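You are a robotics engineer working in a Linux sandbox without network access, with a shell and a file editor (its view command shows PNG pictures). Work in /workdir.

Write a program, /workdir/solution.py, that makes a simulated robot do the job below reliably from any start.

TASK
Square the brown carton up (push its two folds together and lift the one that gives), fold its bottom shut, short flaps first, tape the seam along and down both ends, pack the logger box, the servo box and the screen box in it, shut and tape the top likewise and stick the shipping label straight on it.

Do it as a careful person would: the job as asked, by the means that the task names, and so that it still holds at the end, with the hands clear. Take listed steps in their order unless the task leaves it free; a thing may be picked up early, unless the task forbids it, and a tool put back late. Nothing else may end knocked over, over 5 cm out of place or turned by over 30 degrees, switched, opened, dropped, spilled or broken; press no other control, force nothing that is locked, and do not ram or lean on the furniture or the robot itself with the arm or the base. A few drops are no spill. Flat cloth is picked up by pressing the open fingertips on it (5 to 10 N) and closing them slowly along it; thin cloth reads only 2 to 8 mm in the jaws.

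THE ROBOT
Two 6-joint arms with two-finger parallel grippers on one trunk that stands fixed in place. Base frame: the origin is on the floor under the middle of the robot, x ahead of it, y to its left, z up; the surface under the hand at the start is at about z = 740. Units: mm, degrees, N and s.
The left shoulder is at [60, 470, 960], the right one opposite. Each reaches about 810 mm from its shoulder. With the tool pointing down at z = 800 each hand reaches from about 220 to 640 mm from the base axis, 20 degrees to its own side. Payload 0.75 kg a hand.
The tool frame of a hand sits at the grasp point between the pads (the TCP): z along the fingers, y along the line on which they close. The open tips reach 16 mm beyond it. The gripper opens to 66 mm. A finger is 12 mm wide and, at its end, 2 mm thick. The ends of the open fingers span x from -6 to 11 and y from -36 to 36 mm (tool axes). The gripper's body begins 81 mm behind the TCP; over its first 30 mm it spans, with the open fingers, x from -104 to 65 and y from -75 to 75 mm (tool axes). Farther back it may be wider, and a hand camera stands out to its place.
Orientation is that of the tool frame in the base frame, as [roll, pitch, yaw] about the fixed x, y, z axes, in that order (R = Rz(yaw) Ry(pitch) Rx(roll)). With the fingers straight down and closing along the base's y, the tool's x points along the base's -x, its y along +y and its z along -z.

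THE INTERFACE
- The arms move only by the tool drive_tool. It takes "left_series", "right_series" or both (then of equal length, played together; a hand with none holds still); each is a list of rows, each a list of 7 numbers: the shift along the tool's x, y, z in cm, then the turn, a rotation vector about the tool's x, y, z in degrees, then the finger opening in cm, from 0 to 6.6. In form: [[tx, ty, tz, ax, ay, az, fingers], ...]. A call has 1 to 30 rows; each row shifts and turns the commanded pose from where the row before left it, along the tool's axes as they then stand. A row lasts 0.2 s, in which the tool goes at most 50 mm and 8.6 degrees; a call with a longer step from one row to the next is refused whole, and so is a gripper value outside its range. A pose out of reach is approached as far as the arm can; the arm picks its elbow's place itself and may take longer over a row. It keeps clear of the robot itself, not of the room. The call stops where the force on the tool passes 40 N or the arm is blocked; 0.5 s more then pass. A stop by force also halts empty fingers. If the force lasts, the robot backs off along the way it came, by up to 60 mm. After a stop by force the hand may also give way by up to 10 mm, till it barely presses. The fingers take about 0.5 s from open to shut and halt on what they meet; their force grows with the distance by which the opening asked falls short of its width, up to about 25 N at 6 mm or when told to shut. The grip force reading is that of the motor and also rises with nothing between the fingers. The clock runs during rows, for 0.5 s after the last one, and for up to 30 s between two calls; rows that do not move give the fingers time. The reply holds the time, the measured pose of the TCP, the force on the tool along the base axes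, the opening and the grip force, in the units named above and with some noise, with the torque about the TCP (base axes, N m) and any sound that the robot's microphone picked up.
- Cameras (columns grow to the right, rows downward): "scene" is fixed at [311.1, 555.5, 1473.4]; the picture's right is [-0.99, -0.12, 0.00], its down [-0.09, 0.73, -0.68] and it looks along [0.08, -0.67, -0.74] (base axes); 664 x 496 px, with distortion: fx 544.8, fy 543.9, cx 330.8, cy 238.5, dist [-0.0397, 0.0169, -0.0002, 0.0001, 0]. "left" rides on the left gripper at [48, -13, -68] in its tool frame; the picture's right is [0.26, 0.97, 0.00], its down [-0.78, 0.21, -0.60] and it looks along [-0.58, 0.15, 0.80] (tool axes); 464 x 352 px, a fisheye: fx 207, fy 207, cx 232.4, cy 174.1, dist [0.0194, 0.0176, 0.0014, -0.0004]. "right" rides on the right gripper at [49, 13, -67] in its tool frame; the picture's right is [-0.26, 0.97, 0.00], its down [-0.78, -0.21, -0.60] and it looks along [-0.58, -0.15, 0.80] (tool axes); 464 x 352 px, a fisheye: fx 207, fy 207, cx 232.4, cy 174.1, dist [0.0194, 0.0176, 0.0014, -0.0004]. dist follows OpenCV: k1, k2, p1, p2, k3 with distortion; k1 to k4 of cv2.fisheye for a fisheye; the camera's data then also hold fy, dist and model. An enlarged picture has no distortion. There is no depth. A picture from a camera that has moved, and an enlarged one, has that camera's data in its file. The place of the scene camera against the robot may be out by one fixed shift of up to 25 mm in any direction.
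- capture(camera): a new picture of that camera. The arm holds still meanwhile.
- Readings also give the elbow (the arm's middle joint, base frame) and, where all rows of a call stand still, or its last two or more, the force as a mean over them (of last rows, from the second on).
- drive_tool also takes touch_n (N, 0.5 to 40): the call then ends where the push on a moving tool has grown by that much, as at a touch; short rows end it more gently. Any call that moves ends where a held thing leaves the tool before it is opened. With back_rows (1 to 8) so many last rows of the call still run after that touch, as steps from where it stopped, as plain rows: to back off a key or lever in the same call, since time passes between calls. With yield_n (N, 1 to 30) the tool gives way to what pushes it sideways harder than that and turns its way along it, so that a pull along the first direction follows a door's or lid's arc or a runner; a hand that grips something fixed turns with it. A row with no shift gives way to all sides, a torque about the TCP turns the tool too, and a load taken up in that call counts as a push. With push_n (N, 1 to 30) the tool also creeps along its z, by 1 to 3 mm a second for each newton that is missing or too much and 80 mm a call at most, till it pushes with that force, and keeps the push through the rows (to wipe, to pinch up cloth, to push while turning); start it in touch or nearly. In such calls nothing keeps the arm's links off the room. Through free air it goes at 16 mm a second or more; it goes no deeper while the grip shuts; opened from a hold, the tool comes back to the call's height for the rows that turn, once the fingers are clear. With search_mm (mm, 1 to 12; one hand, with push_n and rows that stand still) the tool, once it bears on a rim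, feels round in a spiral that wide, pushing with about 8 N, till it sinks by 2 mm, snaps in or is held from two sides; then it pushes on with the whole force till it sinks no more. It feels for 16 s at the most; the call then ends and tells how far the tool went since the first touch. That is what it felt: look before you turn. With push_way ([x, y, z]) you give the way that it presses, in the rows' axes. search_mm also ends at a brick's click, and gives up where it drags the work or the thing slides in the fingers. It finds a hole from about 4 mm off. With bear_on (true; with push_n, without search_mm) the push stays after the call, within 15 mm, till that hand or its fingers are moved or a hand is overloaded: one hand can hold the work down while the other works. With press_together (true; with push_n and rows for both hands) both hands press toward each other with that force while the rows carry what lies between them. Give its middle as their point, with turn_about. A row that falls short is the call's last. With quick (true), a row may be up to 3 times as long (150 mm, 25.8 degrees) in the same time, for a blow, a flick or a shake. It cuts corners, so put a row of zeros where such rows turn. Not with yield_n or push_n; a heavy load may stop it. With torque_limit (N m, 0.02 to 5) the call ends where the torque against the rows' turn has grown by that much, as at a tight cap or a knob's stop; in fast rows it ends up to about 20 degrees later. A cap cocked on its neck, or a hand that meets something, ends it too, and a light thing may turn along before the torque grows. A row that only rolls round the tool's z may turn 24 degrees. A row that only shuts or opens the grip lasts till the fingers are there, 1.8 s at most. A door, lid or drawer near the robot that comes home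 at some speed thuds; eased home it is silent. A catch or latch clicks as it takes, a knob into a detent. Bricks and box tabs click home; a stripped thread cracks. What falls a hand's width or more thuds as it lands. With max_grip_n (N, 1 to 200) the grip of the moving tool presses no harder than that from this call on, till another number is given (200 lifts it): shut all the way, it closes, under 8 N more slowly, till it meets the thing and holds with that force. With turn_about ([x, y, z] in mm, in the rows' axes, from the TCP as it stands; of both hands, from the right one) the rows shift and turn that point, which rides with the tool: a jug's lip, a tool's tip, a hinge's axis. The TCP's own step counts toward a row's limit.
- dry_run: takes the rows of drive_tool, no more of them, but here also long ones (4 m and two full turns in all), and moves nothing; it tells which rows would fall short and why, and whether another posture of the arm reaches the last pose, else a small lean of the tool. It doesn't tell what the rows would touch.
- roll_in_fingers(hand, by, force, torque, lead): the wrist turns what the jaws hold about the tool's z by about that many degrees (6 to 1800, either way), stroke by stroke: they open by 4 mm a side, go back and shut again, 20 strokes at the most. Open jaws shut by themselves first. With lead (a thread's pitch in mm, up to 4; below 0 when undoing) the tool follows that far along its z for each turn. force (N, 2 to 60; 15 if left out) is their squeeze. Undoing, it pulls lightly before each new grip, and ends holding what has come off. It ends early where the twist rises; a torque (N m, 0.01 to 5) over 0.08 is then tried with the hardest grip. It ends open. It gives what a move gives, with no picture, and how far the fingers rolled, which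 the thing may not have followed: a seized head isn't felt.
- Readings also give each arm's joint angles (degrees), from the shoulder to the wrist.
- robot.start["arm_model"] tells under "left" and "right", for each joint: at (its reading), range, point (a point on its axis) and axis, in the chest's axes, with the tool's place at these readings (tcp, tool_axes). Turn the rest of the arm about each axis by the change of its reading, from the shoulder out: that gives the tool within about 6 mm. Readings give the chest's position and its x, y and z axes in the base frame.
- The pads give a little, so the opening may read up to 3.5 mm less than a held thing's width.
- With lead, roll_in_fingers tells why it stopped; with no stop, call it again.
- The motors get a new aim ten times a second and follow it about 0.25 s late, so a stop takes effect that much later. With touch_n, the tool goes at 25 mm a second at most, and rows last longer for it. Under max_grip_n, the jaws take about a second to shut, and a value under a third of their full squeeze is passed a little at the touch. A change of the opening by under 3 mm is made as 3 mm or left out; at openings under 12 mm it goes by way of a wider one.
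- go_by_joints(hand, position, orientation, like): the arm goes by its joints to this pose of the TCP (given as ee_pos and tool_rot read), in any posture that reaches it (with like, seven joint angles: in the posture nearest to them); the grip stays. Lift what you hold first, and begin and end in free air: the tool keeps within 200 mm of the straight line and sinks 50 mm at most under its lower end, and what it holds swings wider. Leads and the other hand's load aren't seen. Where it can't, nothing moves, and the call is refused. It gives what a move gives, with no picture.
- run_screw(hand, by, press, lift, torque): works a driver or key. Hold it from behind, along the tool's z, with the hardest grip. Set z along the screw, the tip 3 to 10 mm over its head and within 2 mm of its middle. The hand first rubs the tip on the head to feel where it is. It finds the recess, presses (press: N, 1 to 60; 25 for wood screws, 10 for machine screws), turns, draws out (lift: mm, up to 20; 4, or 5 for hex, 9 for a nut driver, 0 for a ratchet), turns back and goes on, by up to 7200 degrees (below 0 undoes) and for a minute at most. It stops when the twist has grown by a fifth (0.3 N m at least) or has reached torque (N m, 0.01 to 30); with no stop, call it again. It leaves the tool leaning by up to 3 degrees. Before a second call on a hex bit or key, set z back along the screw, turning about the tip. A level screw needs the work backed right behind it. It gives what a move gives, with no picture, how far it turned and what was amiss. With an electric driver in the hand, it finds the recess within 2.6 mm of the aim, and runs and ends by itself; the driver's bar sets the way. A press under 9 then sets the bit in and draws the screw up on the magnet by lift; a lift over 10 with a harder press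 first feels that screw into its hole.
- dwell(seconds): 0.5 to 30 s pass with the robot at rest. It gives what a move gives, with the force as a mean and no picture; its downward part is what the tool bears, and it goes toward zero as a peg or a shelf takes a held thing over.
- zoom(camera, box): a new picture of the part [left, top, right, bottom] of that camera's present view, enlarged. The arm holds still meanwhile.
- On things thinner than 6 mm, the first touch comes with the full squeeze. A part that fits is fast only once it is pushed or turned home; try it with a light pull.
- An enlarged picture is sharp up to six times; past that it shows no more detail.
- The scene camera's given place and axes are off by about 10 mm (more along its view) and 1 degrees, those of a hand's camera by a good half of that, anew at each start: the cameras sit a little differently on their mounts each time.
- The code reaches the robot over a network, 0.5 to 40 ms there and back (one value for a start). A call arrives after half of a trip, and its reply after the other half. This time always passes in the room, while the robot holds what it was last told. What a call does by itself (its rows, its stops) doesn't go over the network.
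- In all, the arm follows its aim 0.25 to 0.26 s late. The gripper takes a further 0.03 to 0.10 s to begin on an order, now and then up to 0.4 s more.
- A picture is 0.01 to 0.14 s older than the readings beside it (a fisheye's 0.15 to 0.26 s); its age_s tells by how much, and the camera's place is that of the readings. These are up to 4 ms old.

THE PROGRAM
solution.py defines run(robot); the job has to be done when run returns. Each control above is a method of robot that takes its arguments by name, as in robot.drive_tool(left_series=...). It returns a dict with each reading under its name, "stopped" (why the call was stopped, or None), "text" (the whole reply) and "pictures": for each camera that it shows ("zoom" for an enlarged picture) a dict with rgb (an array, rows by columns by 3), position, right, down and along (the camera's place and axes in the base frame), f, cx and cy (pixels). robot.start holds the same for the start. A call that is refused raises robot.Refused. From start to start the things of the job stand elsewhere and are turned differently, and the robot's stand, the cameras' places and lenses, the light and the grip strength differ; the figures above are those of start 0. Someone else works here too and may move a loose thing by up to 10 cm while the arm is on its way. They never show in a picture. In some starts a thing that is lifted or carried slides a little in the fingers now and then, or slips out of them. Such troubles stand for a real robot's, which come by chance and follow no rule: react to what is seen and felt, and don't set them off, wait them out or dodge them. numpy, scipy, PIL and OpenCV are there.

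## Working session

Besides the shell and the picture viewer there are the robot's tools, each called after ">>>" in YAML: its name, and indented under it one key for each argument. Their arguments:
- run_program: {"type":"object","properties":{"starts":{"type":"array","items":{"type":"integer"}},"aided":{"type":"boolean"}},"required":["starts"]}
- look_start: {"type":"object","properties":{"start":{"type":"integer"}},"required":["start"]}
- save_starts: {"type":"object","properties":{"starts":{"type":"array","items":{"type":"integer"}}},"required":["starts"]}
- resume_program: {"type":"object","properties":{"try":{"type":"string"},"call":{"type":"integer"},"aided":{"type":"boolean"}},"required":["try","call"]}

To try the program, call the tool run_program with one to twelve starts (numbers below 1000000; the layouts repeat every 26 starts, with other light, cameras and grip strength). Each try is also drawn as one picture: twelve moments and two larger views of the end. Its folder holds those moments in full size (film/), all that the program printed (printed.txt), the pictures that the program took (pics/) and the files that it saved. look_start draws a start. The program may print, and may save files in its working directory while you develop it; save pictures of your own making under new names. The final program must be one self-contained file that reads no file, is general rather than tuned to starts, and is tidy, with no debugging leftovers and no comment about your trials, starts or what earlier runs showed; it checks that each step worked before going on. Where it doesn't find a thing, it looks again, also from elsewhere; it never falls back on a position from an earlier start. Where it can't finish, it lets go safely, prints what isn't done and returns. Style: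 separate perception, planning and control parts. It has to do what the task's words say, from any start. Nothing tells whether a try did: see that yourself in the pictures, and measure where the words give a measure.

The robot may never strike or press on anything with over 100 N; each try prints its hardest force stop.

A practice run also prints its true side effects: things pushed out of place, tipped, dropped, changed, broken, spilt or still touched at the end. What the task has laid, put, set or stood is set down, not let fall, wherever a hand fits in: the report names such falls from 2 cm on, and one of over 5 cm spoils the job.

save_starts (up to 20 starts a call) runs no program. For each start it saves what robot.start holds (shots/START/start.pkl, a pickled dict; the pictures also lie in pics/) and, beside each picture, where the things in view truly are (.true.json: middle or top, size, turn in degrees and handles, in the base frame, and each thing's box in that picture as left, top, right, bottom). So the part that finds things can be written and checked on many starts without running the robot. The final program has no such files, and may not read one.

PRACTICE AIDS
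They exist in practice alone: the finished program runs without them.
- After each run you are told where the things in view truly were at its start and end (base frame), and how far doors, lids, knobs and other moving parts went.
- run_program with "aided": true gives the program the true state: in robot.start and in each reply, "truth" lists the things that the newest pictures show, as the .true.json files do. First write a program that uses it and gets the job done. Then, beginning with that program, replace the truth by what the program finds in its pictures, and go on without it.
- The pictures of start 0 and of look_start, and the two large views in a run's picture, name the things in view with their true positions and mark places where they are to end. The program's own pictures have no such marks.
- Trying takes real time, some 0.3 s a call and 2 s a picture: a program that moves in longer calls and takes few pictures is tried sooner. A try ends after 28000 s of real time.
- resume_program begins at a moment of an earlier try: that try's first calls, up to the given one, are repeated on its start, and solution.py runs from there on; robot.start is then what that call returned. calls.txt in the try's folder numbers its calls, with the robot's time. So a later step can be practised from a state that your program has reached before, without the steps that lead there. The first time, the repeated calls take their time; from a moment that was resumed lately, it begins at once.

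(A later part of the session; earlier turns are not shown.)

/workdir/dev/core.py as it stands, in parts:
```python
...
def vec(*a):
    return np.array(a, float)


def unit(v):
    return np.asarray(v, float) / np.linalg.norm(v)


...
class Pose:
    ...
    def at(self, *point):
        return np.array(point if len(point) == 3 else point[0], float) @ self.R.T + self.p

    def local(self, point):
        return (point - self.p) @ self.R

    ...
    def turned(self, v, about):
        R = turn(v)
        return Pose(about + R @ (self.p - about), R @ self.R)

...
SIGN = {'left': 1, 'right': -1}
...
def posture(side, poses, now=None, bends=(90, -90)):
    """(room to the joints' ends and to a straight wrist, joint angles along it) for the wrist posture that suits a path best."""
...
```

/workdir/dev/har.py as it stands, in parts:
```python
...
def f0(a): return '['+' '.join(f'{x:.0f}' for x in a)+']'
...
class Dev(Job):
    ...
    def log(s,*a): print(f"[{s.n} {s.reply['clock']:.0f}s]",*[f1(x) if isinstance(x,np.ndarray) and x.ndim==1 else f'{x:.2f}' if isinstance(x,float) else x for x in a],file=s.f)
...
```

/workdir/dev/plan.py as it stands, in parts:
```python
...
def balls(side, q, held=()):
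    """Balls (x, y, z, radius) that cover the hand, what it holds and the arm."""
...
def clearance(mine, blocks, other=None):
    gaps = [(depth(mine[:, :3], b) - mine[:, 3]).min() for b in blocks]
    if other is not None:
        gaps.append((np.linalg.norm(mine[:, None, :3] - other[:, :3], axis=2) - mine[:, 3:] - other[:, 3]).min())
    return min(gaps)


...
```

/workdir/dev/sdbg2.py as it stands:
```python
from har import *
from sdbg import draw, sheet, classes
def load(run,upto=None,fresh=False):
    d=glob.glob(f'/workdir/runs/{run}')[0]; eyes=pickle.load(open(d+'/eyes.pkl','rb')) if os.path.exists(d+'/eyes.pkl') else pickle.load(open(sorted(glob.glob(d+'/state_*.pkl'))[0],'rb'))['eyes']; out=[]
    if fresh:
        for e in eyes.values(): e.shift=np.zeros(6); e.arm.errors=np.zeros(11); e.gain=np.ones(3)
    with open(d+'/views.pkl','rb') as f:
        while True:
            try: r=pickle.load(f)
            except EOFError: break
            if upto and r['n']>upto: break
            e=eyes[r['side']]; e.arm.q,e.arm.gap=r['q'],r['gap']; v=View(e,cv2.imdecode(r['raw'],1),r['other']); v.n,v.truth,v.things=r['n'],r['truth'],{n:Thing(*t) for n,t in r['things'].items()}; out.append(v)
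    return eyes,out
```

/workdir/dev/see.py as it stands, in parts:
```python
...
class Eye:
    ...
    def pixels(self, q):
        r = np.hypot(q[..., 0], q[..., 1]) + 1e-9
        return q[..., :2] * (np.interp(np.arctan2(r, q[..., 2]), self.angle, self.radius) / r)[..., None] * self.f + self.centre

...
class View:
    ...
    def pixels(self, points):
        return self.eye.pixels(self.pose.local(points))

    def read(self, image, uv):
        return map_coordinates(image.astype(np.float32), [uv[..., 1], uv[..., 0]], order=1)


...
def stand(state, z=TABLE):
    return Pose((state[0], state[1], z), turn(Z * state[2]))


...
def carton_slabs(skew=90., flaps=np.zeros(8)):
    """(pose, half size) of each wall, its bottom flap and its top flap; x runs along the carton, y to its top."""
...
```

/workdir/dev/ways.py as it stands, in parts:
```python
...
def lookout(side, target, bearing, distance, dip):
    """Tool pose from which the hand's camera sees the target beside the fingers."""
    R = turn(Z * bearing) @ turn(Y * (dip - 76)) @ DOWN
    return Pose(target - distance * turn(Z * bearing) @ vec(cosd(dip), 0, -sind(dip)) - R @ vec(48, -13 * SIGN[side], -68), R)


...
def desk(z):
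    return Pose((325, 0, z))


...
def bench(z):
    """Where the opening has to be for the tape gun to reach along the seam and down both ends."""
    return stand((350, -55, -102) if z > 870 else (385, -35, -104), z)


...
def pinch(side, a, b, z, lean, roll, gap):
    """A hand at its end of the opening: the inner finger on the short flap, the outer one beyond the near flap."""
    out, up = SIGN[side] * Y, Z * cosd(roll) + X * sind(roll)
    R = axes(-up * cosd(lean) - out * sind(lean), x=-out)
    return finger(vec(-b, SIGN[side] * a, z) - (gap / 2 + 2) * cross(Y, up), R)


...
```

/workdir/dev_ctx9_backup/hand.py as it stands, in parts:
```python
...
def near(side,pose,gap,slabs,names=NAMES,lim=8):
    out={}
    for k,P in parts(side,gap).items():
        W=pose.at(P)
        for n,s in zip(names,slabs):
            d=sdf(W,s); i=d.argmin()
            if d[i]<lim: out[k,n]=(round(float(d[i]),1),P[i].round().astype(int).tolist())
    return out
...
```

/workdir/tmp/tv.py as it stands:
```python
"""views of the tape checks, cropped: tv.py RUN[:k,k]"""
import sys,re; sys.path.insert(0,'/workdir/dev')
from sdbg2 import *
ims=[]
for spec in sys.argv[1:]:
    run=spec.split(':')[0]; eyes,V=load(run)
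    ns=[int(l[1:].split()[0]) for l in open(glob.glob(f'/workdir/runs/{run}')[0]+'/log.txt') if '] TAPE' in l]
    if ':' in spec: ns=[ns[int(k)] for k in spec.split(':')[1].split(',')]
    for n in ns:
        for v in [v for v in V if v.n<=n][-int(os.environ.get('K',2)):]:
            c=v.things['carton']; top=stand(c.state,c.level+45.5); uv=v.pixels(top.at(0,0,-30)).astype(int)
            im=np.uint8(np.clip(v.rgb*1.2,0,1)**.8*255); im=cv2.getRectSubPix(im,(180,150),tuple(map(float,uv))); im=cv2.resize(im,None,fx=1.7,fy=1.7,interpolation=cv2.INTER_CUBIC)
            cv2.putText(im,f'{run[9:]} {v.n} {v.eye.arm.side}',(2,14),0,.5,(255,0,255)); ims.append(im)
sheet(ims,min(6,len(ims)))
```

```bash
cd /workdir && cat > tmp/q9.py <<'E'
import sys; sys.path.insert(0,'/workdir/dev')
from sdbg2 import *
eyes,V=load('113_start65',10)
for z in (906,833):
  top=bench(z)
  for side in SIDES:
    e=eyes[side]; out=[]
    for end in (1,-1):
      tgt=top.at(0,113.5*end,-20); res=[]
      for b,dist,dip,slew in product(range(-180,180,15),(200,250,300),(25,35,45,55),(0,25,-25,50,-50)):
        P=lookout(side,tgt,b,dist,dip); cam=P@e.mount; P=P.turned(Z*slew,cam.p); cam=P@e.mount
        facing=unit(cam.p-tgt)@top.R[:,1]*end
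        if facing<.3 or facing<max([r[0] for r in res]+[0])-.12: continue
        room,j=posture(side,[P],NATURAL)
        if room>8 and clearance(balls(side,j[0]),[*ROOM,(top-Z*80,vec(79,114,82))])>35: res.append((facing,b,dist,dip,slew,room,*e.pixels(cam.local(tgt))))
      res.sort(reverse=True); print(z,side,end,*[f"{r[0]:.2f}{f0(r[1:])}" for r in res[:2]],'| noslew',*[f"{r[0]:.2f}{f0(r[1:])}" for r in res if abs(r[4])<30][:2])
for run in ('113_start55','113_start65'):
    eyes,V=load(run); ns=[int(l[1:].split()[0]) for l in open(f'/workdir/runs/{run}/log.txt') if '] TAPE' in l]
    for n in ns[:2]+ns[3:4]:
        v=[v for v in V if v.n<=n][-1]; c=v.things['carton']; fit([v],[c],(6,4,3,2),doubt=.3); top=stand(c.state,c.level+45.5)
        s, x = np.meshgrid(np.arange(-190., 120,10), (-46, -38, -12, 12, 38, 46)); down = np.maximum(np.abs(s) - 113.5, 0)
        uv=v.pixels(top.at(np.dstack([x, np.clip(s, -113.5, 113.5), 1.75 - down]))); pale = v.read(v.rgb[..., 2], uv) / (v.read(v.rgb[..., 0], uv) + .01)
        g=v.read(v.rgb[..., 1], uv) / (v.read(v.rgb[..., 0], uv) + .01)
        print(run[-2:],n,f0(100*pale[2:4].max(0)/np.median(pale[[0, 1, 4, 5]], 0)))
    del V
E
python tmp/q9.py; K=1 python tmp/tv.py 113_start55:0,1,3 113_start65:0,1,3
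```

```text
906 left 1 | noslew
906 left -1 0.91[-15 200 25 50 17 53 32] 0.91[-15 200 25 25 35 137 68] | noslew 0.91[-15 200 25 25 35 137 68] 0.91[-15 200 25 0 55 218 91]
906 right 1 0.76[135 200 25 -50 40 410 31] 0.68[135 200 35 -50 24 388 26] | noslew 0.61[120 300 25 -25 35 327 67] 0.61[120 250 25 0 18 245 90]
906 right -1 0.90[-15 300 25 25 35 163 106] 0.90[-15 300 25 0 12 245 90] | noslew 0.90[-15 300 25 25 35 163 106] 0.90[-15 300 25 0 12 245 90]
833 left 1 | noslew
833 left -1 0.91[-15 200 25 50 31 53 32] 0.91[-15 200 25 25 46 137 68] | noslew 0.91[-15 200 25 25 46 137 68] 0.91[-15 200 25 0 54 218 91]
833 right 1 0.63[120 250 25 -25 35 327 66] 0.63[120 250 25 -50 54 410 31] | noslew 0.63[120 250 25 -25 35 327 66] 0.63[120 200 25 -25 43 327 66]
833 right -1 0.90[-15 300 25 50 59 77 113] 0.90[-15 300 25 25 44 163 106] | noslew 0.90[-15 300 25 25 44 163 106] 0.90[-15 300 25 0 21 245 90]
55 435 [108 104 28 9 8 6 6 5 46 26 24 26 26 27 26 28 28 27 29 28 30 29 30 31 32 33 34 36 36 38 83]
55 585 [106 101 25 7 8 7 7 7 43 25 25 25 26 28 26 27 28 28 29 30 30 30 31 31 33 33 35 35 37 39 92]
55 1108 [9 14 12 15 13 14 12 12 42 24 25 25 26 25 25 27 27 27 27 28 29 29 31 32 32 34 33 36 34 34 49]
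65 552 [101 98 30 11 92 103 102 97 67 30 31 31 32 33 31 33 33 33 34 34 35 36 36 38 38 39 40 41 41 38 44]
65 704 [104 98 28 12 96 102 102 99 67 30 30 31 31 31 32 32 32 33 35 34 35 38 37 37 39 39 41 41 42 39 42]
65 1223 [13 17 17 16 16 16 15 17 46 27 28 28 29 30 30 29 30 30 31 31 32 33 34 35 35 36 38 39 39 37 49]
```

View /workdir/tmp/m.png

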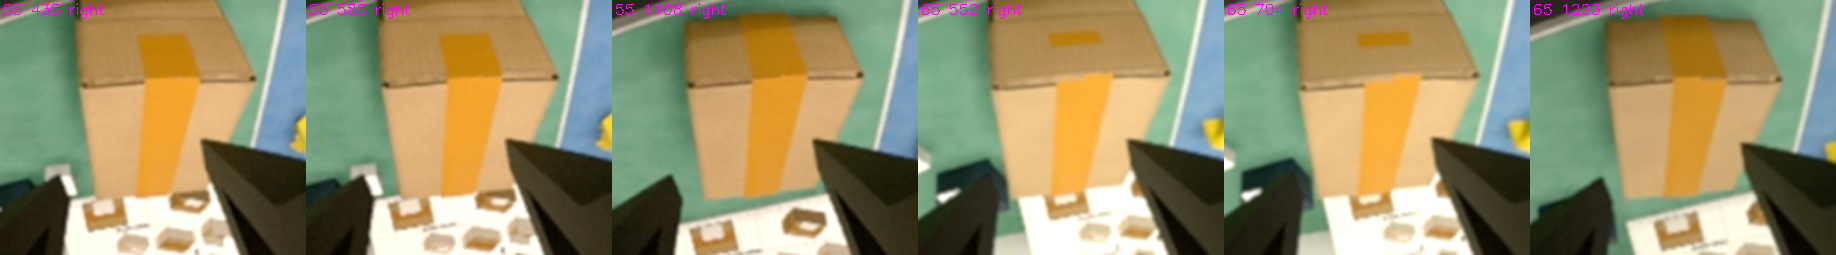

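```bash
cd /workdir && grep -h -E '\] (tape [#.]|TAPE)' runs/113_start65/log.txt runs/113_start55/log.txt | cut -c1-120; F() { grep -v SAVED runs/113_start$1/log.txt | awk -v a=$2 -v b=$3 '{n=substr($1,2)+0} n>=a&&n<=b' | sed 's/ c\[[^]]*\] fw\[[^]]*\]//; s/ vz[-0-9.]*//; s/ top [-0-9 ]*$//; s/\.0\b//g; s/ [0-9]*s\]/]/; s/ u-[0-9].*//' | cut -c1-150; }; F 65 512 538; echo; F 55 396 416
```

```text
[552 750s] tape ####.........#############################################...........
[552 750s] TAPE 17 223 2
[704 931s] tape ####.........########################################################
[704 931s] TAPE 16 223 57
[853 1107s] tape #####################################################################
[853 1107s] TAPE 57 227 57
[1223 1615s] tape ##########################################################...........
[1223 1615s] TAPE 57 227 2
[1372 1789s] tape #############################....#########################...........
[1372 1789s] TAPE 57 208 2
[1522 1965s] tape #####################################################################
[1522 1965s] TAPE 57 227 57
[435 611s] tape ###########################.................############.............
[435 611s] TAPE 57 137 0
[585 794s] tape ########################################################.............
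[585 794s] TAPE 57 220 0
[739 982s] tape ########################################################..###########
[739 982s] TAPE 57 221 55
[1108 1498s] tape ############################............##################...........
[1108 1498s] TAPE 57 164 2
[1255 1674s] tape #####################################################################
[1255 1674s] TAPE 57 227 57
[512] roll [-134 5 32] [0 0 0] e [2.2 0.3 3.3] [0.3 0.1 -0.2] F [0.1 1.1 -4.4] M [-4.2 0.3 2] gap 21.80
[514]   gun [-2.2 -0.1 1.3 -2.7 4.1 -0.3] share 0.74 gap 21.80
[517]    gun d[-0 -0 0 -0 0 -0] pv49 roller[15 -138 5] ph34 axis[-3 4] u169/-0.00 th91.9 bot 90 90 90 90
[518] roll [-132 -5 32] [0 0 0] e [1.3 1.3 3.6] [0.4 0.1 -0] F [-0.5 -0.4 -6.9] M [-4.9 -1.6 2.5] gap 21.80
[521] roll [-125 -5 32] [0 0 0] e [1.3 -4.4 0.1] [-0.1 0.2 0.3] F [1.6 -0.1 -4.5] M [-6.9 -1 3.4] gap 21.80
[522] roll [-125 -5 32] [0 6.5 0] e [0.5 -2.1 0.7] [0.5 -0.1 0.4] F [1.5 -4.8 -4.3] M [-7.9 -1 6.1] gap 21.80
[522] missing 3.64
[523] roll [-125 -5 32] [0 9.5 0] e [0.4 0 1.2] [1.1 -0.5 0.3] F [0.9 -6.6 -4.4] M [-11.9 -1.4 8.7] gap 22.10
[523] missing 1.58
[524] roll [-125 -5 32] [0 11.1 0] e [-0.3 3.9 1.4] [1.5 -0.8 0.1] F [0.8 -7.8 -4.5] M [-10.2 -0.2 8.2] gap 22.70
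[524] missing 1.97
[525] roll [-125 -5 32] [0 13 0] e [-0.3 4.1 1.6] [1.5 -0.8 0.1] F [3.8 -5.4 -6] M [-12.1 -5.5 8.8] gap 22.70
[525] missing 1.47
[526] >> heard: snap, rip
[526] roll [-125 -52 32] [0 14.5 0] e [0.3 4 -0.5] [2 -1.8 0.5] F [0.6 -13 1.5] M [-12.7 3.8 10.6] gap 23.00
[529]    gun d[-0 -2 5 -5 4 6] pv45 roller[12 -131 -66] ph37 axis[-4 3] u169/0.00 th91.9 bot 90 90 90 90
[530] >> heard: snap
[530] roll [-125 -52 46] [0 10.2 0] e [0.9 3.9 -1.5] [2.5 -1.8 1] F [-8.1 -11.5 -9.9] M [-7.1 -0.6 5.7] gap 23.00
[531] roll [-150 70 55] [0 0 0] e [0.5 -1.9 -0.5] [0.4 -0.1 -0.1] F [0.9 1.1 -5.4] M [-3.3 0.9 2.3] gap 22.70
[532] left off | L [382 -110 1019] e[0 1 0 -0 -0 -0] F[4 -4 -0] g66 | R [127 -5 1149] e[-2 -0 -0 -0 -0 -0] F[1 -3 -8] g23
[536] enter right 51 [-36.9 -0.3 115.8 48.7 59.8 83.9]

[396] roll [-134 5 32] [0 0 0] e [2.3 -1.4 0.8] [0.2 0.1 -0.1] F [4.1 2.5 -6.3] M [-4.7 -0.3 2.6] gap 21.60
[398]   gun [-2 -0.1 0.6 -2.9 3.6 -0.4] share 0.75 gap 21.60
[401]    gun d[-0 0 0 -0 0 -0] pv49 roller[14 -141 2] ph34 axis[-2 4] u168.7/0.00 th89.3 bot 90 90 90 90
[402] roll [-132 -5 32] [0 0 0] e [1.9 -1.2 0.8] [0.2 0.1 0] F [-3.7 -0.7 -5.1] M [-4.5 -1.6 2.4] gap 21.60
[404] roll [-125 -5 32] [0 0 0] e [-0.5 -2.5 0.4] [-0.2 0.2 0.1] F [-6 -3.6 -5.1] M [-3.6 1.3 2.4] gap 21.60
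[405] >> heard: rip
[405] roll [-125 -5 32] [0 6.5 0] e [-0.1 0.5 0.9] [0.3 -0.1 -0.2] F [-2.7 -5.8 -5] M [-9.6 -1.5 7.3] gap 21.90
[405] missing 2.52
[406] roll [-125 -5 32] [0 9 0] e [-0.3 2.7 1.1] [0.7 -0.5 -0.2] F [-5.8 -9.9 -4.1] M [-6.5 1.4 7.7] gap 22.10
[406] missing 2.26
[407] roll [-125 -5 32] [0 11.3 0] e [-0.9 7.8 1.2] [1.1 -0.8 -0.5] F [-2.2 -7.5 -6.2] M [-9.2 -0.6 8.5] gap 23.00
[407] missing 1.56
[408] roll [-125 -5 32] [0 12.8 0] e [-1 7.9 1.2] [1.1 -0.8 -0.5] F [-3.7 -10.9 -5.5] M [-9.5 0.7 9.7] gap 23.00
[408] missing 0.57
[409] >> heard: rip
[409] roll [-125 -52 32] [0 12.8 0] e [-0.7 7.3 -0.2] [1.6 -1.4 0.3] F [2 -8.1 -0.4] M [-10.3 0.3 9] gap 23.20
[412]    gun d[-1 -2 7 -4 7 8] pv43 roller[15 -128 -68] ph38 axis[-7 2] u168.7/0.00 th89.3 bot 90 90 90 90
[413] >> heard: snap
[413] roll [-125 -52 46] [0 9 0] e [-0.3 8.7 0.4] [1.7 -0.9 -0.2] F [-3.3 -7.4 -10.6] M [-3.6 2.1 6.3] gap 23.20
[414] roll [-150 70 55] [0 0 0] e [-0.7 -1.4 0.3] [0.1 0.1 -0.2] F [-8.5 -2.1 0.5] M [-2.5 3 2.3] gap 21.90
[415] left off | L [387 -108 1017] e[4 -1 -2 -0 -0 0] F[11 -10 1] g66 | R [127 -6 1149] e[-1 1 0 0 -0 -0] F[-0 7 -1] g22
```

```bash
cd /workdir && cat > tmp/q10.py <<'E'
import sys; sys.path.insert(0,'/workdir/dev')
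from har import *
import hand as H
top=desk(906); C=Pose((325,0,860.5),UPRIGHT)
def show(tag,side,P,gap,fl,skew=87.4):
    S=[(C@p,h) for p,h in carton_slabs(skew,np.r_[fl,0,0,0,0])]
    print(tag,*[f'{k[0]}-{k[1]} {v[0]}' for k,v in H.near(side,P,gap,S,lim=12).items()])
for side in ('left',):
  P=top@pinch(side,*PINCH[-1]); out=SIGN[side]*Y; show('end',side,P,9,(39,94,0,94))
  for name,d1,d2,rot in (('now',(3,0,3),(15,0,6),0),('B',(3,0,3),(15,0,13),0),('C',(3,0,3),(19,0,16),0),('D',(3,0,3),(19,0,16),-4),('E',(3,0,3),(16,0,13),-3)):
    Q=P+P.R[:,1]*np.sign(P.R[2,1])*22+vec(*d1); Q=Q+vec(*d2); tip=Q.at(0,-28*np.sign(P.R[2,1]),16); Q=Q.turned(Y*rot,tip)
    for k in (0,30,50): show(f'{name} {k} tip{f0(top.local(tip))}',side,Q+out*k+Z*k*.06,56,(39,84,0,94))
E
python tmp/q10.py; grep -h -A1 -E "\] held " runs/11[0-3]*/log.txt | grep true | sed 's/.*true c\[\([^]]*\)\].* th/\1 th/; s/ top.*//' | head -20
```

```text
end fp-front.wall 4.4 fp-front.bot 0.0 fp-left.bot 11.9 fm-front.wall -0.3 fm-front.bot 1.8 fm-left.bot 1.4 rail-front.bot 4.7 rail-left.wall 10.1 rail-left.bot 5.1
now 0 tip[-55 52 5] fm-front.bot 11.3 fm-left.bot 9.2 rail-back.bot 9.7
now 30 tip[-55 52 5] fm-front.bot 10.2 fm-left.bot 8.9 rail-back.bot 9.7
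now 50 tip[-55 52 5] fm-front.bot 9.4 fm-left.wall 11.8 fm-left.bot 8.7
B 0 tip[-55 52 12] fm-front.bot 6.9 rail-back.bot 9.7
B 30 tip[-55 52 12] fm-front.bot 5.8 rail-back.bot 9.7
B 50 tip[-55 52 12] fm-front.bot 5.0
C 0 tip[-51 52 15] fm-front.bot 8.1 rail-back.bot 5.7
C 30 tip[-51 52 15] fm-front.bot 7.0 rail-back.bot 5.7
C 50 tip[-51 52 15] fm-front.bot 6.2
D 0 tip[-51 52 15] fm-front.bot 8.2 rail-back.bot 9.6
D 30 tip[-51 52 15] fm-front.bot 7.1 rail-back.bot 9.7
D 50 tip[-51 52 15] fm-front.bot 6.3
E 0 tip[-54 52 12] fm-front.bot 7.7 rail-back.bot 11.6
E 30 tip[-54 52 12] fm-front.bot 6.6 rail-back.bot 11.6
E 50 tip[-54 52 12] fm-front.bot 5.9
324.4 5.7 861.4 th90.1 bot 42 92 0 86
325.7 1.5 861.3 th90.0 bot 42 94 0 86
330.9 3.0 787.3 th89.4 bot 90 - 90 90
328.4 5.0 861.2 th89.4 bot 41 92 0 87
328.8 1.9 861.3 th90.1 bot 43 92 0 86
326.3 0.9 861.3 th92.1 bot 42 93 0 84
321.6 2.0 787.2 th92.0 bot 90 90 90 90
337.1 111.9 861.8 th88.9 bot 18 77 -0 84
```

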